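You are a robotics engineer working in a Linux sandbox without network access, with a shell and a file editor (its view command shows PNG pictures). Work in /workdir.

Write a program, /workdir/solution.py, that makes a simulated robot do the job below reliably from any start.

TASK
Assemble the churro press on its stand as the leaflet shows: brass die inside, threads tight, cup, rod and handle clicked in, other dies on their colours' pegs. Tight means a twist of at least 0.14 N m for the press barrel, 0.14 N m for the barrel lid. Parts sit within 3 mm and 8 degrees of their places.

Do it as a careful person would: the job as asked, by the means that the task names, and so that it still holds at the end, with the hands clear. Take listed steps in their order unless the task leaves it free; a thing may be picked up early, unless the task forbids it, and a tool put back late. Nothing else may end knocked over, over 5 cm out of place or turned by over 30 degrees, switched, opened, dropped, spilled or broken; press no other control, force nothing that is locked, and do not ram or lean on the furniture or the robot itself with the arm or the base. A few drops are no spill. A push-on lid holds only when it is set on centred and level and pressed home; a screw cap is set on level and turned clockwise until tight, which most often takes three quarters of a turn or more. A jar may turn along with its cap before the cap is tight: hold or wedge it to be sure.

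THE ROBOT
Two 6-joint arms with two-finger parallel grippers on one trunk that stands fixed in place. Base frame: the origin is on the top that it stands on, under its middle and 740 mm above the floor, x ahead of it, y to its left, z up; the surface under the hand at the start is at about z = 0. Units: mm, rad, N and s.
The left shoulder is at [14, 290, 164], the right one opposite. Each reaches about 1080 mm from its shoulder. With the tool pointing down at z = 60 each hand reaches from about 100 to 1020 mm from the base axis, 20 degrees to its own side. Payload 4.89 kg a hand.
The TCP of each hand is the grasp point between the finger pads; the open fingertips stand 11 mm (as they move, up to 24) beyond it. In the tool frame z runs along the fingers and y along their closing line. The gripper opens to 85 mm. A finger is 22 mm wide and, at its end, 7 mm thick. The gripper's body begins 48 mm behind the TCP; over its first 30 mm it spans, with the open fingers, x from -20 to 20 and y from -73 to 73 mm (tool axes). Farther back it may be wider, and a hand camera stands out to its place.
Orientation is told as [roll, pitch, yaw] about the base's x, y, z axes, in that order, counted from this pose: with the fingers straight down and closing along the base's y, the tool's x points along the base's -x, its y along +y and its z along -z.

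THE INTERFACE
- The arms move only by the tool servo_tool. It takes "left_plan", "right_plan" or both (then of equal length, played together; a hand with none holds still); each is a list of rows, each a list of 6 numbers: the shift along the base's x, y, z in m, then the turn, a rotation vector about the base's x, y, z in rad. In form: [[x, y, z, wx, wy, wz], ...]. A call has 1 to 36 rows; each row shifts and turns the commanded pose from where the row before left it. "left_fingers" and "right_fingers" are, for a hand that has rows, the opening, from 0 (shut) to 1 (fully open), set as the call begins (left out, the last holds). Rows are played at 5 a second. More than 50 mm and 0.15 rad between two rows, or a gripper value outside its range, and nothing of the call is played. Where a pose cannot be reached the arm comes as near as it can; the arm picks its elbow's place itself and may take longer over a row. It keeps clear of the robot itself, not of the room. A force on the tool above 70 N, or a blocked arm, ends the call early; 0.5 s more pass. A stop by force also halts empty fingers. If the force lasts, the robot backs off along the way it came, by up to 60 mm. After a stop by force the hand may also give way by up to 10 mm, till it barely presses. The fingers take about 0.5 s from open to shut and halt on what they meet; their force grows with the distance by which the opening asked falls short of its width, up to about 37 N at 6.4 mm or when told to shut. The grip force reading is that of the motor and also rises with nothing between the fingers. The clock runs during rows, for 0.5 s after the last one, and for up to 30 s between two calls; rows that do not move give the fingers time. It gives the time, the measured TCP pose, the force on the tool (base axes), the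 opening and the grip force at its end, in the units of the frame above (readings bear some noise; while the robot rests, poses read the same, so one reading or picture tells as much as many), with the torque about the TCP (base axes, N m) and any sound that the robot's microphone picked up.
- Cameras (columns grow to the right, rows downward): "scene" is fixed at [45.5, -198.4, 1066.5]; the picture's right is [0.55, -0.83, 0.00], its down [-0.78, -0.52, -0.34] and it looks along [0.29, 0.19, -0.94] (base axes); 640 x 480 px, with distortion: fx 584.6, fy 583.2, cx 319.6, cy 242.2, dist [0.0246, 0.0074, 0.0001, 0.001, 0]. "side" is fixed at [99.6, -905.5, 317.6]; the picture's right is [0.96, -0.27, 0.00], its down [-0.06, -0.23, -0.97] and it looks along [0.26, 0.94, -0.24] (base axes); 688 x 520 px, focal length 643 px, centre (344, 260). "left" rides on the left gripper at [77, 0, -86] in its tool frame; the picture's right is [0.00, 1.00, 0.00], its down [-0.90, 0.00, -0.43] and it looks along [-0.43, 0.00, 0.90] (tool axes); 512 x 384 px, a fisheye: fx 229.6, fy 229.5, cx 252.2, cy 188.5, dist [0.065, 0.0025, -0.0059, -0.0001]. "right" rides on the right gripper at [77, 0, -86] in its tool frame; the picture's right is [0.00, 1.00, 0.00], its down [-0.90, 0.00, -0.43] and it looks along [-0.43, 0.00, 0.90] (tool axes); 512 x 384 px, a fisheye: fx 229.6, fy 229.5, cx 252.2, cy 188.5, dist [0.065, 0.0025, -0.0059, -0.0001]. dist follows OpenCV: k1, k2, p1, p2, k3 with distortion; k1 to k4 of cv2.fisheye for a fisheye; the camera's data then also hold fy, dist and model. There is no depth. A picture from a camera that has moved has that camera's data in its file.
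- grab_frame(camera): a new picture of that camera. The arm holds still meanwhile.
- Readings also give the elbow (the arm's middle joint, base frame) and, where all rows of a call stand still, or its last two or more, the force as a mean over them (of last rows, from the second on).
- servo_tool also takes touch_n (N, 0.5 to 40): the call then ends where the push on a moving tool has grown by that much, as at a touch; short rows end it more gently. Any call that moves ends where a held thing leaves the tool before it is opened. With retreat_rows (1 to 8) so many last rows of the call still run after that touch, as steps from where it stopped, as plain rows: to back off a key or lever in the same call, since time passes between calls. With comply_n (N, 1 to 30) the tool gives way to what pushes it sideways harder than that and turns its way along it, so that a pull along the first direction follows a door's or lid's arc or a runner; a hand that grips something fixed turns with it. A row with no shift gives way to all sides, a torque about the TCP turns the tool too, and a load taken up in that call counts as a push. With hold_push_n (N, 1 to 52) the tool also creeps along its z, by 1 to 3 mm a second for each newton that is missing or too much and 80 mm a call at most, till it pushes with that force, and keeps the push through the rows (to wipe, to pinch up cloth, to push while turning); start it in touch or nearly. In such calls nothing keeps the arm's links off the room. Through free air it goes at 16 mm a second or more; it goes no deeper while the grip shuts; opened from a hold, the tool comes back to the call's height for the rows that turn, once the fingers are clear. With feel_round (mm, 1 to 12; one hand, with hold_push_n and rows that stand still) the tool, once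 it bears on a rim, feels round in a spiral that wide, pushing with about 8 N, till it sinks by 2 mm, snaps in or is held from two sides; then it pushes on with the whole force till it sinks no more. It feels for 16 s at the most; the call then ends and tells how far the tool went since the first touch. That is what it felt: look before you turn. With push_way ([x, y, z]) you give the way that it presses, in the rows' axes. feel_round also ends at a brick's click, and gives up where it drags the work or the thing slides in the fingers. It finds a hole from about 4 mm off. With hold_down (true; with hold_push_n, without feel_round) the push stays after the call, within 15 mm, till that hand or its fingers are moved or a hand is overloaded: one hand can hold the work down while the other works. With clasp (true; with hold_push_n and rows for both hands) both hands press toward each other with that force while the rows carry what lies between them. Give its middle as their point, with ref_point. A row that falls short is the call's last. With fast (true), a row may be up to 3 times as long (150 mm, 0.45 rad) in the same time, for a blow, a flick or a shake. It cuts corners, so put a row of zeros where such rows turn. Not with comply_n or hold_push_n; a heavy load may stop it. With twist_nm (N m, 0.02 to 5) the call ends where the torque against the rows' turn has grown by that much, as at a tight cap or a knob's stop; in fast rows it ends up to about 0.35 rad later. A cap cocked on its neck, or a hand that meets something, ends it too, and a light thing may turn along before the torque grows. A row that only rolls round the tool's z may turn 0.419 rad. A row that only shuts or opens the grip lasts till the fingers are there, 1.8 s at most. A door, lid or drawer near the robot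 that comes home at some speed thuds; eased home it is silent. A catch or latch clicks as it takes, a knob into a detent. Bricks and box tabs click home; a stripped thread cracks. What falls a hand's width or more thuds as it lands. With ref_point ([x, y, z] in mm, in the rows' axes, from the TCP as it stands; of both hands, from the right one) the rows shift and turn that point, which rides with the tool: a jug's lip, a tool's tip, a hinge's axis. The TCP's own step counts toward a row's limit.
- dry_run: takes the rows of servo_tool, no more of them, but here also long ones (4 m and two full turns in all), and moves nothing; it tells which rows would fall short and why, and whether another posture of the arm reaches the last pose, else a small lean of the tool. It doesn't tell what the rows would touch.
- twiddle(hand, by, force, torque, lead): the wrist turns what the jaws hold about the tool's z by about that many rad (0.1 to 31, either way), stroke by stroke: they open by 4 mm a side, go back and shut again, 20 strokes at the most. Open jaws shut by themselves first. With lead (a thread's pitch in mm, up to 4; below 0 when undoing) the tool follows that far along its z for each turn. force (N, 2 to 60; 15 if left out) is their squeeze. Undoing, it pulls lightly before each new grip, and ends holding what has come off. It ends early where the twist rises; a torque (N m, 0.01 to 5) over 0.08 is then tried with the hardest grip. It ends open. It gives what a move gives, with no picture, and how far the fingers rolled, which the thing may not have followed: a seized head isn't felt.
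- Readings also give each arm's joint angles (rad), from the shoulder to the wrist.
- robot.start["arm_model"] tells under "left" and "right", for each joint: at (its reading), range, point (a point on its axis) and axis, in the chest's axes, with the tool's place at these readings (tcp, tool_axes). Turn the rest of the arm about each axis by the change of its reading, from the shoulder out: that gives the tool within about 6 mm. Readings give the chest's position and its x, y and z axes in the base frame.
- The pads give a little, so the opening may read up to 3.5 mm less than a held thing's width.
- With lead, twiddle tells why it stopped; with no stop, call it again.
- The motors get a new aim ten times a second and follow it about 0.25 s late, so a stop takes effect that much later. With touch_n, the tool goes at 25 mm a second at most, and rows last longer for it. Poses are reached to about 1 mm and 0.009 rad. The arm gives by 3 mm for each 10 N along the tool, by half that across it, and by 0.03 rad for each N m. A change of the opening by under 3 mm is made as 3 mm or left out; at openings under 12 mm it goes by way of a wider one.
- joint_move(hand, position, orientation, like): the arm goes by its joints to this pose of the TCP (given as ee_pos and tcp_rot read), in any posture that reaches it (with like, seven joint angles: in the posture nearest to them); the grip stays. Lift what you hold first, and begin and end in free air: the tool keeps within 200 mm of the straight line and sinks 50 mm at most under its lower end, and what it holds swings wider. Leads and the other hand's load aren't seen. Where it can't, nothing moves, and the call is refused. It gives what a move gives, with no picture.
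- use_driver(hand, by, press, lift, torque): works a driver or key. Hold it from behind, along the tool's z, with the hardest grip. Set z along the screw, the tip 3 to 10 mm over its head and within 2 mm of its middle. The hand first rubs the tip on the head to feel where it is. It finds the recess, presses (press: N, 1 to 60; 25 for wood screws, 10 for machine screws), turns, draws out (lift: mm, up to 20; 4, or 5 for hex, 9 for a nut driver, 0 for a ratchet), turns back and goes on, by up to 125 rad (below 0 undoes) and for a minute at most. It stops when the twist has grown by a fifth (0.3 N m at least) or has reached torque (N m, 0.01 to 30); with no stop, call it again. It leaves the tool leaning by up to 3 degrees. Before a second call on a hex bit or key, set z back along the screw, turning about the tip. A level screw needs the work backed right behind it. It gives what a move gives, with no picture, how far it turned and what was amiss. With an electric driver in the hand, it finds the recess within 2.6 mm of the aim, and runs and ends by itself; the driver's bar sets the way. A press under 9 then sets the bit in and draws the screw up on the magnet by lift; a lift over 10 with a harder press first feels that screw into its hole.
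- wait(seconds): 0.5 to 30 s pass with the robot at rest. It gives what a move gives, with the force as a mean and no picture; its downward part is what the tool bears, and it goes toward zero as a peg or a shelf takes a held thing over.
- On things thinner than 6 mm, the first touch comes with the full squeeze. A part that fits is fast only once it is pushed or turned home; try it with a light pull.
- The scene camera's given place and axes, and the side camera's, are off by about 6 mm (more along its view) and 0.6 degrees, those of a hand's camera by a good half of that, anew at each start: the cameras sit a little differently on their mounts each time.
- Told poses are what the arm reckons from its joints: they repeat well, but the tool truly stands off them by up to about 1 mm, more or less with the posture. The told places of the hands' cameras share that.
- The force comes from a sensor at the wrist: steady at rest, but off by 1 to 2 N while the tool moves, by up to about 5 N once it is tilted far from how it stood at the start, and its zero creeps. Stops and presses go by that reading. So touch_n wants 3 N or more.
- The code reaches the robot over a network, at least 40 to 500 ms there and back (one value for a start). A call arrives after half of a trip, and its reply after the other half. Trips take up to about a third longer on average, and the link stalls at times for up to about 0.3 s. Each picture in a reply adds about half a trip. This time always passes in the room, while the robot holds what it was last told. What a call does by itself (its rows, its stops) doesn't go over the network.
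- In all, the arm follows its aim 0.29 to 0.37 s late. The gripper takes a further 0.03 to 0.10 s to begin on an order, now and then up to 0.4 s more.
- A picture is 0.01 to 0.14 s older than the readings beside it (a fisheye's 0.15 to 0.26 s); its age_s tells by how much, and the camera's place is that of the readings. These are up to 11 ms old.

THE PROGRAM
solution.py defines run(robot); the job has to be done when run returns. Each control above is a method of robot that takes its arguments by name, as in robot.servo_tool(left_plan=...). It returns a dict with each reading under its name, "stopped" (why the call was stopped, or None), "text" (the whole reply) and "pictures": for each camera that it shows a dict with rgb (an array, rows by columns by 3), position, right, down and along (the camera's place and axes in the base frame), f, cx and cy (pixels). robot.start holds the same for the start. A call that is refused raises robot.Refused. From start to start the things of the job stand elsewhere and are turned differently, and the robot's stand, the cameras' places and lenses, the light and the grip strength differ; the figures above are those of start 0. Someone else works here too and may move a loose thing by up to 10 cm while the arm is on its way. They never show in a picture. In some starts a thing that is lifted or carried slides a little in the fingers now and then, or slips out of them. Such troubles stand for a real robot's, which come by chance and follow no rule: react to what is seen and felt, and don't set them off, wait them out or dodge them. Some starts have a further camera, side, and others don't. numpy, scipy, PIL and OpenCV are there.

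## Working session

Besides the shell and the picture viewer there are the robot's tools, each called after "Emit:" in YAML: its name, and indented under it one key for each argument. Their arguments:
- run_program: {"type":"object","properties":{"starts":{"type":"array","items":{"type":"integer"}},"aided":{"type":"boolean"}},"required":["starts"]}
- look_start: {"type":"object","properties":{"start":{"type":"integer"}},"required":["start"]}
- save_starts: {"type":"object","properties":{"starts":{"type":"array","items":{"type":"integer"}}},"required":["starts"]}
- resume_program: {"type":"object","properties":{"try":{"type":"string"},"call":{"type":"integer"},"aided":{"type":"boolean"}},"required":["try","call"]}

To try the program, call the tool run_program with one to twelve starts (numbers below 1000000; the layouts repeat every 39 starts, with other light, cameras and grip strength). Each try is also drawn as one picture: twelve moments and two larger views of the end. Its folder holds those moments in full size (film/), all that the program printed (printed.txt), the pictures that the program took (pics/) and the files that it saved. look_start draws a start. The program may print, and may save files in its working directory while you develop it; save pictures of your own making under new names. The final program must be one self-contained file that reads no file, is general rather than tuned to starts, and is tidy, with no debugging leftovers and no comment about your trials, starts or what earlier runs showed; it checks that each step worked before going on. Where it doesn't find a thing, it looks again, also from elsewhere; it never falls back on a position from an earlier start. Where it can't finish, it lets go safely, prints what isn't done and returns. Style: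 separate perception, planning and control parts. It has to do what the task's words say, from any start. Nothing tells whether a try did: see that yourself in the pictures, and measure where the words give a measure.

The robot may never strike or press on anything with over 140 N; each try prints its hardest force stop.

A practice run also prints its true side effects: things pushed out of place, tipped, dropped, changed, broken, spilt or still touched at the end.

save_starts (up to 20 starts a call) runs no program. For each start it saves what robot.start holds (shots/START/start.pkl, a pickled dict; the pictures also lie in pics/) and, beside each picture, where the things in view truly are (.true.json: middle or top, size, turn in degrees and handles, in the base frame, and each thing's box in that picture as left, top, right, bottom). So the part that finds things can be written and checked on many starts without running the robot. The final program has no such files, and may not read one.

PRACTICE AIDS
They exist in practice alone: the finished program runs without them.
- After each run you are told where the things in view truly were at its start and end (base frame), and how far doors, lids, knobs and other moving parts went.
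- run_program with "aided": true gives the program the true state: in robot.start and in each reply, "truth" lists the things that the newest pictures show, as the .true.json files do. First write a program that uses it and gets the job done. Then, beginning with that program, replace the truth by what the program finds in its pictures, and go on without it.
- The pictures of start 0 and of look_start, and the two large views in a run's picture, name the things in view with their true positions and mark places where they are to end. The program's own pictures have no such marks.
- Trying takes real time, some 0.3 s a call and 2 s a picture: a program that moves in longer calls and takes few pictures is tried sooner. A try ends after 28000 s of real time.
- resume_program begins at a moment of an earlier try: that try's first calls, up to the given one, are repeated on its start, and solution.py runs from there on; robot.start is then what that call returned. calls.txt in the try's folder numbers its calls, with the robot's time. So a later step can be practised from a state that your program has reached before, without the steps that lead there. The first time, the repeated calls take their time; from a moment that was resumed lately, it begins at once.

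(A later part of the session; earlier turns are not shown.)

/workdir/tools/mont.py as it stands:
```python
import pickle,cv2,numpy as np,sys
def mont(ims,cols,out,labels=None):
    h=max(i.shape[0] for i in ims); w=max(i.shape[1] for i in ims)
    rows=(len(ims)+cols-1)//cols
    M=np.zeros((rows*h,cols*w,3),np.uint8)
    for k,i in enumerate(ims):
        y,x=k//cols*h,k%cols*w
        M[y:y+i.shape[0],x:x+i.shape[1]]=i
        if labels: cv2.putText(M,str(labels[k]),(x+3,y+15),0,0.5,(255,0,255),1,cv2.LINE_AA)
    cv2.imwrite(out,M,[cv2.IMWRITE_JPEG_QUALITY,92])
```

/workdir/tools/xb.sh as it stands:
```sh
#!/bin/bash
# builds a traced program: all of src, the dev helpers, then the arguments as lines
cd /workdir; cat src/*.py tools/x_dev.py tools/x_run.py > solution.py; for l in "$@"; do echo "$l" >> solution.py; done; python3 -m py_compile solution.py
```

```bash
cd /workdir; cat src/h_job.py tools/x_run.py tools/x_dev.py 
```

```text
# ============================================================================
# The job
# ============================================================================

ATTEMPTS = 9
THREAD_PITCH, LEAST_TURN, TIGHT = 3.0, 7.0, 0.32   # mm, rad, N m
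# For the topmost part: the opening and the height on the part at which the fingertips can press on it.
PRESSING = {CUP: (16, 24), BRASS_DIE: (16, 14), BARREL: (40, 110), ROD: (0, 135), LID: (40, 17), HANDLE: (0, 22)}


class Assembler:
    """Takes each part in turn to its seat, and mends what goes wrong on the way."""

    def __init__(self, robot):
        self.link, self.scene = Link(robot), Scene()
        self.arms = [Arm(self.link, "left"), Arm(self.link, "right")]
        self.arms[0].other, self.arms[1].other = self.arms[::-1]
        self.watcher = Watcher(self.arms, self.scene)
        self.done, self.failed_grips, self.misses = set(), [], 0
        self.turned = {part: 0.0 for part in PARTS}

    def holder(self):
        return next((arm for arm in self.arms if arm.held), None)

    def mount(self, part):
        """Gets a part onto its seat and fastens it; tells whether that worked."""
        self.misses = 0
        for _ in range(ATTEMPTS):
            try:
                if part not in self.scene.mounted:
                    self.set_on(self.holder() or self.fetch(part))
                if part not in self.done:
                    self.fasten(part)
                self.secure()
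                return True
            except Trouble as trouble:
                print(f"{part.name}: {trouble}")
                self.note_losses()
        return part in self.done

    def note_losses(self):
        for arm in self.arms:
            if arm.held and not arm.holds(arm.grasp.width):
                fallen = arm.load
                self.scene.loose[arm.held] = shifted(fallen, Z * (20 - apply(fallen, arm.held.shape.middle)[2]))
                self.scene.tumbled.add(arm.held)
                arm.held = None

    def unmount(self, part):
        """Takes note that a part is not on its seat after all."""
        self.scene.loose[part] = self.scene.stand @ pose(self.scene.mounted.pop(part))
        self.scene.tumbled.add(part)
        self.done.discard(part)
        self.turned[part] = 0.0

    def fetch(self, part):
        """Picks a part up in a grasp that suits its seat, if need be after resting it elsewhere."""
        for _ in range(4):
            self.watcher.locate(part)
            goal, picks = plan_fetch(self.scene, self.arms, part)
            arm = self.pick(part, goal, picks)
            if goal.is_seat:
                return arm
            self.put_down(arm, goal)
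        raise Trouble("it cannot be turned the right way up")

    def has_failed(self, tool):
        return any(np.all(np.less(difference(tool, other), (15, 0.4))) for other in self.failed_grips)

    def pick(self, part, goal, picks):
        scene, tried = self.scene, []
        for arm, grasp in sorted(picks, key=lambda pick: self.has_failed(scene.loose[part] @ pick[1].tool)):
            target = scene.loose[part] @ grasp.tool
            if len(tried) > 10 or any(other is arm and difference(target, tool)[1] < 0.3 for other, tool in tried):
                continue
            tried.append((arm, target))
            if can_carry(scene, arm, part, grasp, goal):
                self.watcher.park(arm.other)
                arm.set_opening(grasp.approach_opening)
                if self.watcher.go(arm, backed(target, APPROACH), then=[target]):
                    break
        else:
            self.watcher.doubt(part)
            raise Trouble("there is no way to grip it")
        if not self.watcher.confirm(arm, part):
            self.failed_grips.append(target)
            raise Trouble("it has moved")
        target = scene.loose[part] @ grasp.tool
        self.grip(arm, target, grasp.width, grasp.approach_opening)
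        del scene.loose[part]
        off = invert(target) @ arm.tool
        arm.held = part
        arm.grasp = Grasp(grasp.tool @ pose(off[:3, 3] * (1, 0, 1), turn(turn_vector(off[:3, :3]) * Y)), grasp.width)
        arm.move(shifted(arm.aim, Z * 30), pace=6, rest=1)
        view = arm.photograph()
        if part is CUP:
            arm.grasp = Grasp(invert(find_foot(view, arm.load)) @ arm.tool, grasp.width)
        return arm

    def grip(self, arm, target, width, opening):
        """Feels the way in to target and closes the fingers there."""
        arm.settle(backed(target, 35), target[:3, 2])
        arm.tare()
        if arm.touch(target, force=5, pace=3.5):
            arm.give_way()
        if difference(arm.tool, target)[0] < 3.5:
            arm.set_opening(0)
            if arm.holds(width):
                return
            arm.set_opening(opening)
        arm.move(backed(target, APPROACH))
        self.failed_grips.append(target)
        raise Trouble("the fingers did not close on it")

    def hover(self, arm, goal_of):
        """Brings the held part right over its goal, going by what the camera shows there."""
        part = arm.held
        for _ in range(4):
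            goal = goal_of()
            for frame in plan_places(self.scene, arm, arm.grasp, goal, part)[:6]:
                tool = frame @ arm.grasp.tool
                if self.watcher.go(arm, shifted(tool, Z * goal.rise), then=[tool]):
                    break
            else:
                return None
            if goal.is_seat and part.oblong:
                arm.move(arm.aim @ pose(30 * Y), pace=12, rest=2)   # it would hide its seat
            view = arm.photograph()
            self.watcher.check_hold(arm, view)
            if goal.is_seat:
                self.watcher.check_press(arm, view, part.seat + Z * (part.rest + 6 - part.seat[2]))
            frame = goal_of().frame @ invert(goal.frame) @ frame
            if np.all(np.less(difference(tool, frame @ arm.grasp.tool), (5, 0.05))):
                arm.settle(shifted(frame @ arm.grasp.tool, Z * (goal.rise - HOVER / 2)), -Z)
                return frame
        raise Trouble("it does not stay in place over its goal")

    def let_go(self, arm, width):
        arm.give_way(least=2.5)
        arm.held = None
        arm.set_opening(width + 9)
        arm.move(backed(arm.aim, 12), pace=5)
        arm.move(backed(arm.aim, APPROACH - 12), rest=2)

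    def put_down(self, arm, goal=None):
        """Rests the held part on a free place."""
        part = arm.held
        for goal in itertools.chain([goal] if goal else [], resting_goals(self.scene, part, arm.aim[:3, 3], spots=5)):
            frame = self.hover(arm, lambda: goal)
            if frame is not None:
                arm.tare()
                arm.touch(shifted(frame @ arm.grasp.tool, -Z * 8))
                self.scene.loose[part] = arm.load
                if frame[2, 2] < 0.5 and part is not BARREL:
                    self.scene.tumbled.add(part)
                self.let_go(arm, arm.grasp.width)
                return
        raise Trouble("there is no place to put it down")

    def set_on(self, arm):
        """Lowers the held part onto its seat, pushes it home if it snaps in, and lets go."""
        part, scene = arm.held, self.scene
        frame = self.hover(arm, lambda: seat_goal(scene, part))
        if frame is None:
            self.put_down(arm)
            raise Trouble("it has to be gripped in another way")
        above, sounds = arm.aim, len(self.link.sounds)
        if not self.lower(arm, frame):
            arm.move(shifted(arm.aim, Z * (above[2, 3] - arm.aim[2, 3])), pace=6)
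            self.misses += 1
            if self.misses % 2 == 0:
                self.put_down(arm)
            raise Trouble("it does not go onto its seat")
        if part in (ROD, HANDLE) and not self.link.clicked(sounds):
            arm.push_home(limit=40, travel=9)
        scene.mounted[part] = np.append(part.seat[:2], part.rest if part.joint == "thread" else part.seat[2])
        if part.joint in ("loose", "slide") or part.joint == "snap" and self.link.clicked(sounds):
            self.done.add(part)
        self.let_go(arm, arm.grasp.width)
        if part.joint == "loose" and not self.watcher.is_seated([arm.photograph()], part):
            if not self.watcher.is_seated(self.watcher.close_views(part, part.shape, frame), part):
                self.unmount(part)
                raise Trouble("it does not sit on its seat")

    def lower(self, arm, frame):
        """Lowers the held part till it rests at frame, feeling for the way where it catches."""
        part, bottom = arm.held, frame[2, 3] - (0 if arm.held.joint == "slide" else 6)

        def sink():
            return arm.touch(shifted(arm.aim, Z * (bottom - arm.load[2, 3])))

        def hop(offset):
            return arm.hop(centre + across @ offset) and sink()

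        def twist(angle):
            arm.twist_about(arm.load[:3, 3], angle, 0.02, 0.15)
            arm.give_way()

        centre = (frame @ arm.grasp.tool)[:3, 3]
        across = turn(Z * bearing(arm.aim[:3, 1]))[:, 1::-1]
        searches = [partial(hop, offset) for offset in search_pattern(30)]
        if part is CUP:
            searches[6:6] = [partial(twist, angle) for angle in (-0.2, 0.4, 0.55, -1.5, 0.75)]
        arm.tare()
        sink()
        for search in searches:
            if not arm.holds(arm.grasp.width):
                raise Trouble("it slipped out of the fingers")
            if arm.load[2, 3] < part.caught:
                break
            search()
        return arm.load[2, 3] < part.caught

    def fasten(self, part):
        if part.joint == "thread":
            self.screw(part)
        elif not self.press(part):
            self.misses += 1
            if self.misses % 2 == 0:
                self.unmount(part)
            raise Trouble("it does not click in")
        self.done.add(part)

    def secure(self):
        """Presses the cup home again if it was heard to come out."""
        if CUP in self.done and not self.link.clicked():
            self.press([part for part in PRESSING if part in self.done and part is not ROD][-1])

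    def press(self, part):
        """Presses on a part with the fingertips, and tells whether something clicked in."""
        opening, height = PRESSING[part]
        top = part.seat + Z * height
        point = apply(self.scene.stand, top)
        for arm, tool in plan_pressing(self.scene, self.arms, point, opening)[:6]:
            self.watcher.park(arm.other)
            arm.set_opening(opening)
            if self.watcher.go(arm, backed(tool, 35), then=[tool]):
                break
        else:
            raise Trouble("there is no way to press it in")
        self.watcher.check_press(arm, arm.photograph(), top)
        tool = shifted(tool, apply(self.scene.stand, top) - point)
        arm.settle(backed(tool, 14), -Z)
        arm.tare()
        sounds = len(self.link.sounds)
        arm.touch(backed(tool, -5))
        if not self.link.clicked(sounds):
            arm.push_home(limit=52, travel=6)
        arm.move(backed(tool, APPROACH), pace=10)
        return self.link.clicked(sounds)

    def screw(self, part):
        """Turns a part that has been set on, stroke by stroke, till it is tight."""
        scene, width = self.scene, part.bands[0][0]
        for stroke, arm, tool in plan_screwing(scene, self.arms, part):
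            self.watcher.park(arm.other)
            arm.set_opening(width + 14)
            if self.watcher.go(arm, backed(tool, APPROACH), then=[tool]):
                break
        else:
            raise Trouble("there is no way to turn it")
        stand = scene.stand
        self.watcher.check_press(arm, arm.photograph(), part.seat + Z * part.shape.height)
        tool = shifted(tool, scene.stand[:3, 3] - stand[:3, 3])
        self.grip(arm, tool, width, width + 14)
        for _ in range(int(28 / stroke) + 1):
            arm.give_way(least=2, axes=(1, 1, 0))
            roll = arm.roll
            tight = arm.twist_about(arm.aim[:3, 3], -stroke, 0.14, 0.2) and arm.tighten(TIGHT)
            if tight and self.turned[part] + roll - arm.roll < LEAST_TURN:
                arm.twist_about(arm.aim[:3, 3], roll - arm.roll, 0.14, 0.7)   # it is cocked on its thread
                tight = False
            self.turned[part] += roll - arm.roll
            if tight:
                self.let_go(arm, width)
                scene.mounted[part] = part.seat
                return
            arm.give_way(least=2)
            arm.set_opening(width + 10)
            sunk = min(THREAD_PITCH * self.turned[part] / (2 * np.pi), part.rest - part.seat[2])
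            start = pose(np.append(arm.aim[:2, 3], tool[2, 3] - sunk), tool[:3, :3])
            arm.follow(line(arm.base, arm.aim, start)[1:], pace=10, rest=2)
            arm.tare()
            arm.set_opening(0)
        self.let_go(arm, width)
        self.unmount(part)
        raise Trouble("its thread does not take")

    def finish(self):
        """Leaves the hands empty and clear of the work."""
        for arm in self.arms:
            try:
                if arm.held:
                    self.put_down(arm)
                self.watcher.park(arm)
            except Trouble as trouble:
                print(trouble)


def run(robot):
    job = Assembler(robot)
    try:
        job.watcher.survey()
        for part in PARTS[:-len(SPARE_DIES)]:
            if not job.mount(part):
                break
        for part in SPARE_DIES:
            if job.holder():
                job.put_down(job.holder())
            job.mount(part)
    except Trouble as trouble:
        print(trouble)
    job.finish()
    missing = [part.name for part in PARTS if part not in job.done]
    if CUP in job.done and not job.link.clicked():
        missing.append("a click that came undone")
    print("Not done: " + ", ".join(missing) if missing else "The churro press is assembled.")

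# ---- tracing (development only)
import sys, os, traceback
T={}; SHOTS=[]; LOG=open('trace.txt','w',buffering=1); CALLS=open('rows.txt','w',buffering=1); J={}; NAME={p:k for k,p in TRUE_NAMES.items()}; NCALL=[0]
def say(*a):
    print(f"{NCALL[0]:4d} {J['job'].link.readings['clock']:6.0f}" if 'job' in J else '',*a,file=LOG)
_print=print
def print(*a,**k):
    _print(*a,**k)
    if 'file' not in k: say('!!',*a)
def take_truth(L):
    for t in L or ():
        k=true_key(t); held=[a.held for a in J['job'].arms] if 'job' in J else []
        if k in T and 'size' in t and norm(np.subtract(t['centre'],T[k]['centre']))>4 and J.get('part') is not TRUE_NAMES.get(k,0): say('MOVED',k,T[k]['centre'],t['centre'])
        T[k]=t
_call=Link.call
def call(self,control,**a):
    NCALL[0]+=1
    r=_call(self,control,**a); take_truth(r.get('truth'))
    if control=='servo_tool':
        s='left' if 'left_plan' in a else 'right'; R=self.readings
        _print(NCALL[0],R['clock'],s[0],len(a[s+'_plan']),{k:v for k,v in a.items() if 'plan' not in k} or '',R[s+'_ee_pos'],R[s+'_tcp_rot'],'F',R[s+'_contact_force'],'T',R[s+'_wrist_torque'],'w',R[s+'_grip_width'],(r['stopped'] or '')[:90],r.get('heard') or '',r['text'][-160:].replace('\n',' ') if 'feel_round' in a else '',file=CALLS)
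        if r.get('heard'): say('   heard',r['heard'])
    elif control=='dry_run' and 'fall short' in r['text']: say('   dry:',r['text'][:200].replace('\n',' '))
    return r
Link.call=call
def photograph(self):
    r=self.link.call('grab_frame',camera=self.side); p=dict(r['pictures'][self.side]); sc=J['job'].scene
    p.update(tool=self.tool,w=self.opening,side=self.side,tag=sys._getframe(1).f_code.co_name,part=getattr(J.get('part'),'name',None),truth=dict(T),mount=self.mount,call=NCALL[0],
             held=self.held and self.held.name,grasp=self.held and self.grasp.tool,stand=sc.stand,mounted={k.name:v for k,v in sc.mounted.items()},loose={k.name:v for k,v in sc.loose.items()})
    p['rgb']=cv2.imencode('.png',p['rgb'],[cv2.IMWRITE_PNG_COMPRESSION,1])[1]
    with open('shots.pkl','ab') as f: pickle.dump(p,f)
    return View(r['pictures'][self.side],self.mount,self.tool,self.opening)
Arm.photograph=photograph
def after(owner,name,fn):
    g=owner if isinstance(owner,dict) else None
    f=g[name] if g else getattr(owner,name)
    def w(*a,**k):
        t=time.process_time(); r=f(*a,**k)
        try: s=fn(r,*a,**k)
        except Exception as e: s='trace error '+repr(e)
        if s is not None: say(name,s,f'[{time.process_time()-t:.0f}s]' if time.process_time()-t>3 else '')
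        return r
    if g: g[name]=w
    else: setattr(owner,name,w)
def terr(part,F):
    if NAME[part] not in T: return ''
    t=T[NAME[part]]; d=apply(F,part.shape.middle)-t['centre']
    s=f"d{np.round(d,1)} tilt {np.degrees(np.arccos(np.clip(F[2,2],-1,1))):.1f}/{t['tilt']}"
    if part.order: s+=f" yaw {np.degrees(wrap(bearing(F[:3,0])-np.radians(t['yaw']),2*np.pi/part.order)):.1f}"
    return s
def serr(F):
    if 'marble stand' not in T: return ''
    t=T['marble stand']; return f"d{np.round(F[:2,3]-t['centre'][:2],1)} yaw {np.degrees(wrap(bearing(F[:3,0])-np.radians(t['yaw']))):.1f}"
def seat_off(part):
    if NAME[part] not in T: return ''
    t=T[NAME[part]]; return f"true off {np.round(np.subtract(t['centre'],apply(true_pose(T['marble stand']),part.seat+part.shape.middle)),1)} tilt {t['tilt']}"
def st(a): return f"{a.side} F{np.round(a.force,1)} tw {a.twist:.2f} w {a.opening:.1f}"+(f" foot {a.load[2,3]:.1f}" if a.held else '')
G=globals()
after(Watcher,'survey',lambda r,w: serr(w.scene.stand)+f' boards {len(w.scene.boards)} fix {len(w.scene.fixtures)} | '+' | '.join(f"{short(p)} {w.scene.ratings[p]:.2f} {err(p,w.scene.loose[p],T[NAME[p]]) if NAME[p] in T else ''}" if p in w.scene.loose else short(p)+' NONE' for p in PARTS))
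after(Watcher,'search',lambda r,w,shift=0: ' | '.join(f"{short(p)} {w.scene.ratings[p]:.2f} {err(p,w.scene.loose[p],T[NAME[p]]) if NAME[p] in T else ''}" for p in w.scene.loose))
after(Watcher,'missed',lambda r,*a: [p.name for p in r] or None)
after(Watcher,'locate',lambda r,w,p: f"{p.name} {w.scene.ratings[p]:.2f} at {np.round(w.scene.loose[p][:3,3])} {terr(p,w.scene.loose[p])}")
after(Watcher,'confirm',lambda r,w,a,p: f"{r} {a.side} {terr(p,w.scene.loose[p])}")
after(G,'plan_fetch',lambda r,sc,arms,p: f"seat {r[0].is_seat} n {len(r[1])}"+(f" {r[1][0][0].side} w {r[1][0][1].width} lean {np.degrees(lean(sc.loose[p]@r[1][0][1].tool)):.0f}/{np.degrees(lean(r[0].frame@r[1][0][1].tool)):.0f} tcp {np.round(r[1][0][1].tool[:3,3],1)}" if r[1] else ''))
after(G,'find_held',lambda r,v,p,e: f"plan {terr(p,e)}"+(f" SLID {np.round(apply(invert(v.tool),apply(r,p.shape.middle))-apply(invert(v.tool),apply(e,p.shape.middle)),1)} rot {np.degrees(difference(r,e)[1]):.1f} fit {terr(p,r)}" if r is not e else ''))
after(G,'find_foot',lambda r,v,f: terr(CUP,r))
after(G,'can_carry',lambda r,sc,a,*b: None if r else a.side+' False')
after(Watcher,'check_press',lambda r,w,a,v,f: serr(w.scene.stand))
after(Watcher,'is_seated',lambda r,w,v,p: f"{r} {seat_off(p)}")
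after(Watcher,'doubt',lambda r,w,p: p.name)
after(Arm,'hop',lambda r,a,spot: f"{r} {np.round(spot[:2],1)} {st(a)}")
after(Assembler,'hover',lambda r,j,a,g: f"{r is not None} lean {np.degrees(lean(a.tool)):.0f} {seat_off(a.held)}")
after(Assembler,'grip',lambda r,j,a,t,w,o: st(a)+f" off {np.round(a.tool[:3,3]-t[:3,3],1)}")
after(Assembler,'put_down',lambda r,*a: 'done')
after(Assembler,'screw',lambda r,j,p: seat_off(p))
after(Assembler,'press',lambda r,j,p: f'{r} {p.name} '+seat_off(p))
after(Arm,'touch',lambda r,a,*b,**k: f"{r} {st(a)}" if r or a.held else None)
after(Arm,'push_home',lambda r,a,*b,**k: f"{r} {st(a)}")
after(Arm,'twist_about',lambda r,a,p,ang,*b,**k: f"{r} {ang:.2f} roll {a.roll:.2f} z {a.tool[2,3]:.1f} {st(a)}")
after(Arm,'tighten',lambda r,a,*b,**k: f"{r} roll {a.roll:.2f} {st(a)}")
after(Arm,'travel',lambda r,a,goal,*b,**k: None if r else f"no route {a.side} {np.round(a.aim[:3,3])} -> {np.round(goal[:3,3])}")
_init=Assembler.__init__
def init(self,robot): _init(self,robot); J['job']=self; take_truth(robot.start.get('truth'))
Assembler.__init__=init
def dump_state(job):
    sc=job.scene; n=lambda d:{k.name:v for k,v in d.items()}
    pickle.dump(dict(call=NCALL[0],stand=sc.stand,boards=sc.boards,leaflet=sc.fixtures[1][1] if len(sc.fixtures)>1 else None,areas=[vars(sc.clutter[0][0]),vars(sc.beyond)],loose=n(sc.loose),mounted=n(sc.mounted),tumbled=[p.name for p in sc.tumbled],done=[p.name for p in job.done],mounts=[a.mount for a in job.arms],aims=[a.aim for a in job.arms],T=T),open(f"state_{short(J['part'])}.pkl",'wb'))
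_mount=Assembler.mount
def mount(self,part):
    if part in self.done and RESUME: return True
    J['part']=part; dump_state(self); say('=====',part.name,f'cpu {time.process_time():.0f}'); r=_mount(self,part)
    if part.name==os.environ.get('STOP',STOP): raise Trouble('stop for today')
    return r
Assembler.mount=mount
STOP=RESUME=None
_survey=Watcher.survey
def survey(self):
    if not RESUME: return _survey(self)
    load_state(pickle.load(open(RESUME,'rb')),self.scene,J['job'])
Watcher.survey=survey

# ---- development helpers (never part of the final program)
import pickle, time
np.set_printoptions(precision=2,suppress=True,linewidth=200)
TRUE_NAMES={'nozzle cup':CUP,'brass churro die':BRASS_DIE,'press barrel':BARREL,'piston':PISTON,'piston rod':ROD,'barrel lid':LID,'buffer ring':RING,'cross handle':HANDLE}
TRUE_NAMES.update({f'{p.colour} churro die':p for p in SPARE_DIES})
def true_key(t): return t['name']+(str(int(t['size'][2])) if 'board' in t['name'] else '')
def true_pose(t):
    c=np.array(t['centre'],float); yaw=np.radians(t['yaw'])
    R=turn(Z*yaw)
    if t['tilt']>45: R=R@turn(Y*np.radians(t['tilt']))
    return pose(c,R)@pose([0,0,-t['size'][2]/2])
def true_scene(T,scene=None):
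    scene=scene or Scene(); scene.boards=[]; scene.fixtures=[(MAST,pose())]; scene.clutter=[]
    for k,t in T.items():
        if 'size' not in t: continue
        P=true_pose(t)
        if k in TRUE_NAMES: scene.loose[TRUE_NAMES[k]]=P
        elif 'board' in k: scene.boards.append(P)
        elif 'stand' in k: scene.stand=P
        elif 'leaflet' in k:
            F=P@spin(np.pi/2)@pose([-96.5,0,0]); scene.fixtures+=[(LEAFLET,F),(LEAFLET_FACE,F@LEAFLET_SLOPE)]
        elif 'basin' in k: scene.clutter.append((Shape(Prism((145,110),10,0,115)),P))
    return scene
def short(part): return part.name.split()[0 if 'die' in part.name else -1]
def err(part,F,t):
    c=apply(F,part.shape.middle); tilt=np.degrees(np.arccos(np.clip(F[2,2],-1,1)))
    s=f"{norm((c-t['centre'])[:2]):.1f}/{c[2]-t['centre'][2]:.1f}/t{tilt-t['tilt']:.0f}"
    return s
BY={p.name:p for p in PARTS}
def load_state(S,sc,job=None):
    sc.stand,sc.boards=S['stand'],S['boards']; sc.fixtures=[(MAST,pose())]+([(LEAFLET,S['leaflet']),(LEAFLET_FACE,S['leaflet']@LEAFLET_SLOPE)] if S['leaflet'] is not None else [])
    A=[Area.__new__(Area) for _ in range(2)]
    for a,v in zip(A,S['areas']): a.__dict__.update(v)
    sc.clutter,sc.beyond=[(A[0],pose())],A[1]
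    sc.loose={BY[k]:v for k,v in S['loose'].items()}; sc.mounted={BY[k]:v for k,v in S['mounted'].items()}; sc.tumbled={BY[k] for k in S['tumbled']}
    if job:
        job.done={BY[k] for k in S['done']}; job.link.sounds.append('snap'); T.update(S['T']); NCALL[0]=S['call']
        for a,m,aim in zip(job.arms,S['mounts'],S['aims']): a.mount=m; a.aim=aim
    return sc
```

```bash
cd /workdir; tools/xb.sh; wc solution.py; python3 -c "import pyflakes" 2>&1; cat tools/lib.py; cat tools/sub.py; ls runs | tail -5
```

```text
  2120  12240 107249 solution.py
Traceback (most recent call last):
  File "<string>", line 1, in <module>
    import pyflakes
ModuleNotFoundError: No module named 'pyflakes'
import sys,glob,pickle,os
sys.path.insert(0,'/workdir/tools')
for _f in sorted(glob.glob('/workdir/src/*.py')):
    exec(compile(open(_f).read(),_f,'exec'))
from mont import mont
np.set_printoptions(precision=2,suppress=True,linewidth=200)
def overlay(view,items,zoom=3,pad=12,obstacles=()):
    P=[visible_edges(view,s,f,obstacles,spacing=3)[1] for s,f in items]
    allp=np.vstack(P)
    if not len(allp): return np.zeros((50,50,3),np.uint8)
    lo=np.maximum(allp.min(0)-pad,0).astype(int); hi=(allp.max(0)+pad).astype(int)
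    im=view.rgb[lo[1]:hi[1],lo[0]:hi[0],::-1].astype(np.uint8)
    if zoom>20: zoom=zoom/max(im.shape[:2])
    im=cv2.resize(im,None,fx=zoom,fy=zoom,interpolation=cv2.INTER_CUBIC)
    for k,p in enumerate(P):
        for q in p:
            c=((q-lo+.5)*zoom-.5)*16
            cv2.circle(im,(int(c[0]),int(c[1])),14,[(255,0,255),(0,255,0),(255,255,0)][k%3],-1,cv2.LINE_AA,4)
    return im
def exact_score(views,shape,frame,obst=()):
    tot=0;n=0
    for v in views:
        pts,px,nr=visible_edges(v,shape,frame,obst,spacing=1.5)
        if not len(px): continue
        a=nr[:,::-1]*[1,-1]
        g=sum(v.sample(px+0.6*nr+k*a)-v.sample(px-0.6*nr+k*a) for k in(-1,0,1))/3
        s=np.linalg.norm(g,axis=1); tot+=np.sqrt(s).sum(); n+=len(s)
    return tot/max(n,1)
def fit_dims(views,make,dims,frame,free,spread=(1,1,1,.02,.02,1e-4),rounds=3,span=2.0,obst=()):
    for it in range(rounds):
        f0=frame
        f=Fit(views,make(**dims),lambda x: f0@pose(x[:3],turn(x[3:])),spread,[4,2,1.5] if it==0 else [1.5,1.5],obst); frame=f.pose
        for k in free:
            c=dims[k]+np.linspace(-1,1,17)*span/(it+1)
            s=[exact_score(views,make(**{**dims,k:v}),frame,obst) for v in c]
            dims[k]=round(float(c[int(np.argmax(ndimage.gaussian_filter1d(s,1,mode='nearest')))]),2)
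    print(dims,frame[:3,3],'support',round(f.support,2))
    return make(**dims),frame
exec(open('/workdir/tools/x_dev.py').read())
def shots(run):
    S=[]; f=open(f'/workdir/runs/{run}/shots.pkl','rb')
    while True:
        try: p=pickle.load(f)
        except Exception: break
        S+=p if isinstance(p,list) else [p]
    for p in S: p['rgb']=cv2.imdecode(p['rgb'],1)
    return S
def view_of(p,mount=None): return View(p,p.get('mount',np.eye(4)) if mount is None else mount,p['tool'],p['w'])
def scene_of(p,run):
    f=sorted(glob.glob(f'/workdir/runs/{run}/state_*.pkl'))[0]
    sc=load_state(pickle.load(open(f,'rb')),Scene())
    sc.stand=p['stand']; sc.loose={BY[k]:v for k,v in p['loose'].items()}; sc.mounted={BY[k]:v for k,v in p['mounted'].items()}; sc.tumbled=set()
    return sc
def crop(v,pt,mm,size=300):
    c=v.project(np.array([pt]))[0]; r=mm*v.focal[0]/norm(v.eye-pt)
    M=np.array([[size/2/r,0,size/2-c[0]*size/2/r],[0,size/2/r,size/2-c[1]*size/2/r]])
    return cv2.warpAffine(v.rgb[...,::-1].astype(np.uint8),M,(size,size),flags=cv2.INTER_CUBIC),M
def dots(im,M,px,col=(255,0,255)):
    for q in px@M[:,:2].T+M[:,2]: cv2.circle(im,(int(q[0]*16),int(q[1]*16)),12,col,-1,cv2.LINE_AA,4)
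    return im
def sub(f,a,b):
    f='/workdir/src/'+[n for n in __import__('os').listdir('/workdir/src') if n.startswith(f)][0]
    s=open(f).read(); assert s.count(a)>=1,(f,a); open(f,'w').write(s.replace(a,b))
017_start4
017_start6
018_start0
018_start1
018_start4
```

Emit:
run_program:
  starts: [0,1,4,3]
  aided: true

```text
start 0: the program ran to its end; ended at 1031 s after 635 calls; force stops 0; side effects: none; picture: runs/019_start0/film.png
truly, at the start (base frame, mm): marble stand middle [227.0, 86.0, 19.0], turned 170.0 degrees; red churro die middle [109.0, 231.0, 7.0], turned 157.0 degrees; green churro die middle [309.0, 210.0, 13.0], turned 81.0 degrees; blue churro die middle [264.0, 408.0, 15.0], turned -167.0 degrees; black churro die middle [325.0, 345.0, 15.0], turned -90.0 degrees; brass churro die middle [399.0, 280.0, 15.0], turned 47.0 degrees; piston middle [319.0, -332.0, 21.0], turned -38.0 degrees; buffer ring middle [306.0, -418.0, 16.0], turned -173.0 degrees; nozzle cup middle [425.0, 355.0, 23.0], turned -90.0 degrees; press barrel middle [471.0, -321.0, 35.0], turned -29.0 degrees; piston rod middle [442.0, -395.0, 76.0], turned -93.0 degrees; barrel lid middle [370.0, -223.0, 17.0], turned -81.0 degrees; cross handle middle [256.0, -206.0, 19.0], turned 26.0 degrees; churro press leaflet middle [620.0, 20.0, 133.0], turned -90.0 degrees; churro press board middle [352.0, -315.0, 10.0], turned -93.0 degrees; yellow t-shirt middle [608.0, 435.0, 36.0], its own corners (two of the hem, then the upper outer ends) [[529.0, 430.0, 5.0], [601.0, 439.0, 5.0], [657.0, 336.0, 5.0], [553.0, 511.0, 5.0]], the middle of its top edge [692.0, 413.0, 9.0], 20% lying open
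truly, at the end (base frame, mm): marble stand middle [227.0, 86.0, 19.0], turned 170.0 degrees; red churro die middle [292.0, 39.0, 26.0], turned 162.0 degrees; green churro die middle [304.0, 107.0, 26.0], turned 70.0 degrees; blue churro die middle [151.0, 65.0, 26.0], turned 123.0 degrees; black churro die middle [163.0, 132.0, 26.0], turned 169.0 degrees; brass churro die middle [227.0, 87.0, 50.0], turned 5.0 degrees; piston middle [228.0, 86.0, 70.0], turned 34.0 degrees; buffer ring middle [228.0, 86.0, 164.0], turned -80.0 degrees; nozzle cup middle [227.0, 86.0, 34.0], turned -101.0 degrees; press barrel middle [227.0, 86.0, 94.0], turned -117.0 degrees; piston rod middle [228.0, 86.0, 139.0], turned -27.0 degrees; barrel lid middle [227.0, 86.0, 148.0], turned -33.0 degrees; cross handle middle [228.0, 86.0, 207.0], turned -10.0 degrees; yellow t-shirt middle [608.0, 435.0, 36.0], its own corners (two of the hem, then the upper outer ends) [[529.0, 430.0, 5.0], [601.0, 439.0, 5.0], [657.0, 336.0, 5.0], [553.0, 511.0, 5.0]], the middle of its top edge [692.0, 413.0, 9.0], 20% lying open; washing basin middle [605.0, 425.0, 30.0], turned -90.0 degrees; churro press board middle [352.0, -315.0, 10.0], turned -93.0 degrees
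barrel lid: the fingers did not close on it
The churro press is assembled.

start 1: the program ran to its end; ended at 1102 s after 617 calls; force stops 0; side effects: none; picture: runs/019_start1/film.png
truly, at the start (base frame, mm): marble stand middle [323.0, -27.0, 19.0], turned 31.0 degrees; red churro die middle [191.0, 228.0, 7.0], turned -140.0 degrees; green churro die middle [379.0, 250.0, 15.0], turned -74.0 degrees; blue churro die middle [270.0, 348.0, 15.0], turned -95.0 degrees; black churro die middle [286.0, 408.0, 15.0], turned -73.0 degrees; brass churro die middle [462.0, 249.0, 15.0], turned -95.0 degrees; piston middle [398.0, -411.0, 21.0], turned -72.0 degrees; buffer ring middle [517.0, -407.0, 14.0], turned -172.0 degrees; nozzle cup middle [470.0, 339.0, 23.0], turned -95.0 degrees; press barrel middle [356.0, -325.0, 35.0], turned 98.0 degrees; piston rod middle [462.0, -398.0, 76.0], turned -94.0 degrees; barrel lid middle [392.0, -194.0, 15.0], turned -28.0 degrees; cross handle middle [291.0, -292.0, 19.0], turned -104.0 degrees; churro press leaflet middle [657.0, -7.0, 133.0], turned -89.0 degrees; churro press board middle [373.0, -316.0, 10.0], turned -94.0 degrees; churro press board middle [369.0, 329.0, 4.0], turned -95.0 degrees
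truly, at the end (base frame, mm): marble stand middle [323.0, -27.0, 19.0], turned 31.0 degrees; red churro die middle [244.0, -36.0, 26.0], turned -33.0 degrees; green churro die middle [280.0, -93.0, 26.0], turned -118.0 degrees; blue churro die middle [367.0, 40.0, 26.0], turned 56.0 degrees; black churro die middle [401.0, -19.0, 26.0], turned -11.0 degrees; brass churro die middle [323.0, -26.0, 50.0], turned -140.0 degrees; piston middle [323.0, -27.0, 70.0], turned -2.0 degrees; buffer ring middle [323.0, -27.0, 164.0], turned -128.0 degrees; nozzle cup middle [323.0, -26.0, 34.0], turned -150.0 degrees; press barrel middle [323.0, -26.0, 94.0], turned -90.0 degrees; piston rod middle [323.0, -27.0, 139.0], turned -43.0 degrees; barrel lid middle [323.0, -26.0, 148.0], turned -13.0 degrees; cross handle middle [323.0, -27.0, 207.0], turned 31.0 degrees; churro press board middle [369.0, 329.0, 4.0], turned -95.0 degrees; churro press board middle [373.0, -316.0, 10.0], turned -94.0 degrees; yellow t-shirt middle [668.0, 450.0, 36.0], its own corners (two of the hem, then the upper outer ends) [[589.0, 448.0, 5.0], [661.0, 455.0, 5.0], [714.0, 350.0, 5.0], [615.0, 528.0, 5.0]], the middle of its top edge [751.0, 425.0, 9.0], 20% lying open
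piston: it has to be gripped in another way
The churro press is assembled.

start 4: the program ran to its end; ended at 853 s after 511 calls; force stops 0; side effects: none; picture: runs/019_start4/film.png
truly, at the start (base frame, mm): marble stand middle [336.0, 18.0, 19.0], turned -164.0 degrees; red churro die middle [120.0, 184.0, 7.0], turned 0.0 degrees; green churro die middle [369.0, 210.0, 15.0], turned -8.0 degrees; blue churro die middle [217.0, 355.0, 15.0], turned 112.0 degrees; black churro die middle [299.0, 383.0, 15.0], turned -13.0 degrees; brass churro die middle [442.0, 156.0, 14.0], turned 179.0 degrees; piston middle [342.0, -489.0, 19.0], turned -174.0 degrees; buffer ring middle [433.0, -479.0, 16.0], turned 155.0 degrees; nozzle cup middle [429.0, 299.0, 23.0], turned -92.0 degrees; press barrel middle [463.0, -241.0, 32.0], turned 7.0 degrees; piston rod middle [420.0, -440.0, 76.0], turned -90.0 degrees; barrel lid middle [319.0, -284.0, 17.0], turned -27.0 degrees; cross handle middle [275.0, -419.0, 19.0], turned -91.0 degrees; churro press leaflet middle [635.0, -20.0, 133.0], turned -90.0 degrees; yellow t-shirt middle [613.0, 378.0, 36.0], its own corners (two of the hem, then the upper outer ends) [[534.0, 374.0, 5.0], [606.0, 382.0, 5.0], [661.0, 278.0, 5.0], [560.0, 455.0, 5.0]], the middle of its top edge [697.0, 354.0, 9.0], 20% lying open
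truly, at the end (base frame, mm): marble stand middle [336.0, 17.0, 19.0], turned -164.0 degrees; red churro die middle [120.0, 184.0, 7.0], turned 0.0 degrees; green churro die middle [369.0, 210.0, 15.0], turned -8.0 degrees; blue churro die middle [217.0, 355.0, 15.0], turned 112.0 degrees; black churro die middle [299.0, 383.0, 15.0], turned -13.0 degrees; brass churro die middle [335.0, 17.0, 50.0], turned 163.0 degrees; piston middle [335.0, 17.0, 70.0], turned -70.0 degrees; buffer ring middle [335.0, 17.0, 164.0], turned -130.0 degrees; nozzle cup middle [335.0, 17.0, 34.0], turned -165.0 degrees; press barrel middle [335.0, 17.0, 94.0], turned -144.0 degrees; piston rod middle [335.0, 17.0, 139.0], turned -15.0 degrees; barrel lid middle [335.0, 17.0, 148.0], turned 18.0 degrees; cross handle middle [335.0, 17.0, 207.0], turned 15.0 degrees; yellow t-shirt middle [613.0, 378.0, 36.0], its own corners (two of the hem, then the upper outer ends) [[534.0, 374.0, 5.0], [606.0, 382.0, 5.0], [661.0, 278.0, 5.0], [560.0, 455.0, 5.0]], the middle of its top edge [697.0, 354.0, 9.0], 20% lying open; washing basin middle [610.0, 368.0, 30.0], turned -91.0 degrees; churro press board middle [328.0, 283.0, 4.0], turned -92.0 degrees
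buffer ring: the fingers did not close on it
black die: the right arm finds no way back
black die: the right arm finds no way back
black die: the right arm finds no way back
black die: the right arm finds no way back
black die: the right arm finds no way back
black die: the right arm finds no way back
black die: the right arm finds no way back
black die: the right arm finds no way back
black die: the right arm finds no way back
blue die: the right arm finds no way back
blue die: the right arm finds no way back
blue die: the right arm finds no way back
blue die: the right arm finds no way back
blue die: the right arm finds no way back
blue die: the right arm finds no way back
blue die: the right arm finds no way back
blue die: the right arm finds no way back
blue die: the right arm finds no way back
green die: the right arm finds no way back
green die: the right arm finds no way back
green die: the right arm finds no way back
green die: the right arm finds no way back
green die: the right arm finds no way back
green die: the right arm finds no way back
green die: the right arm finds no way back
green die: the right arm finds no way back
green die: the right arm finds no way back
red die: the right arm finds no way back
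red die: the right arm finds no way back
red die: the right arm finds no way back
red die: the right arm finds no way back
red die: the right arm finds no way back
red die: the right arm finds no way back
red die: the right arm finds no way back
red die: the right arm finds no way back
red die: the right arm finds no way back
the right arm finds no way back
Not done: black die, blue die, green die, red die

start 3: the program ran to its end; ended at 1449 s after 923 calls; force stops 0; side effects: none; picture: runs/019_start3/film.png
truly, at the start (base frame, mm): marble stand middle [230.0, 43.0, 19.0], turned 150.0 degrees; red churro die middle [295.0, 286.0, 15.0], turned 9.0 degrees; green churro die middle [241.0, 224.0, 15.0], turned -93.0 degrees; blue churro die middle [320.0, 414.0, 15.0], turned -39.0 degrees; black churro die middle [375.0, 345.0, 15.0], turned -90.0 degrees; brass churro die middle [372.0, 257.0, 15.0], turned 78.0 degrees; piston middle [363.0, -434.0, 21.0], turned 131.0 degrees; buffer ring middle [355.0, -187.0, 8.0], turned -165.0 degrees; nozzle cup middle [489.0, 270.0, 23.0], turned 56.0 degrees; press barrel middle [571.0, -248.0, 27.0], turned -1.0 degrees; piston rod middle [449.0, -417.0, 76.0], turned -95.0 degrees; barrel lid middle [399.0, -299.0, 17.0], turned 108.0 degrees; cross handle middle [272.0, -338.0, 19.0], turned 60.0 degrees; churro press leaflet middle [681.0, -31.0, 133.0], turned -89.0 degrees; churro press board middle [360.0, -335.0, 10.0], turned -95.0 degrees; churro press board middle [375.0, 335.0, 4.0], turned -90.0 degrees
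truly, at the end (base frame, mm): marble stand middle [230.0, 43.0, 19.0], turned 149.0 degrees; red churro die middle [274.0, -23.0, 26.0], turned -21.0 degrees; green churro die middle [309.0, 35.0, 26.0], turned 27.0 degrees; blue churro die middle [320.0, 414.0, 15.0], turned -39.0 degrees; black churro die middle [185.0, 109.0, 26.0], turned 0.0 degrees; brass churro die middle [230.0, 43.0, 50.0], turned 29.0 degrees; piston middle [229.0, 43.0, 70.0], turned -137.0 degrees; buffer ring middle [229.0, 43.0, 164.0], turned -121.0 degrees; nozzle cup middle [229.0, 43.0, 34.0], turned 58.0 degrees; press barrel middle [229.0, 43.0, 94.0], turned 45.0 degrees; piston rod middle [229.0, 43.0, 139.0], turned -16.0 degrees; barrel lid middle [229.0, 43.0, 148.0], turned 168.0 degrees; cross handle middle [229.0, 43.0, 207.0], turned 150.0 degrees; churro press board middle [375.0, 335.0, 4.0], turned -90.0 degrees; churro press board middle [361.0, -335.0, 10.0], turned -95.0 degrees; yellow t-shirt middle [658.0, 435.0, 36.0], its own corners (two of the hem, then the upper outer ends) [[579.0, 430.0, 5.0], [651.0, 439.0, 5.0], [707.0, 336.0, 5.0], [603.0, 511.0, 5.0]], the middle of its top edge [742.0, 413.0, 9.0], 20% lying open
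blue die: there is no way to grip it
blue die: there is no way to grip it
blue die: there is no way to grip it
blue die: there is no way to grip it
blue die: there is no way to grip it
blue die: there is no way to grip it
blue die: there is no way to grip it
blue die: there is no way to grip it
blue die: there is no way to grip it
Not done: blue die
```

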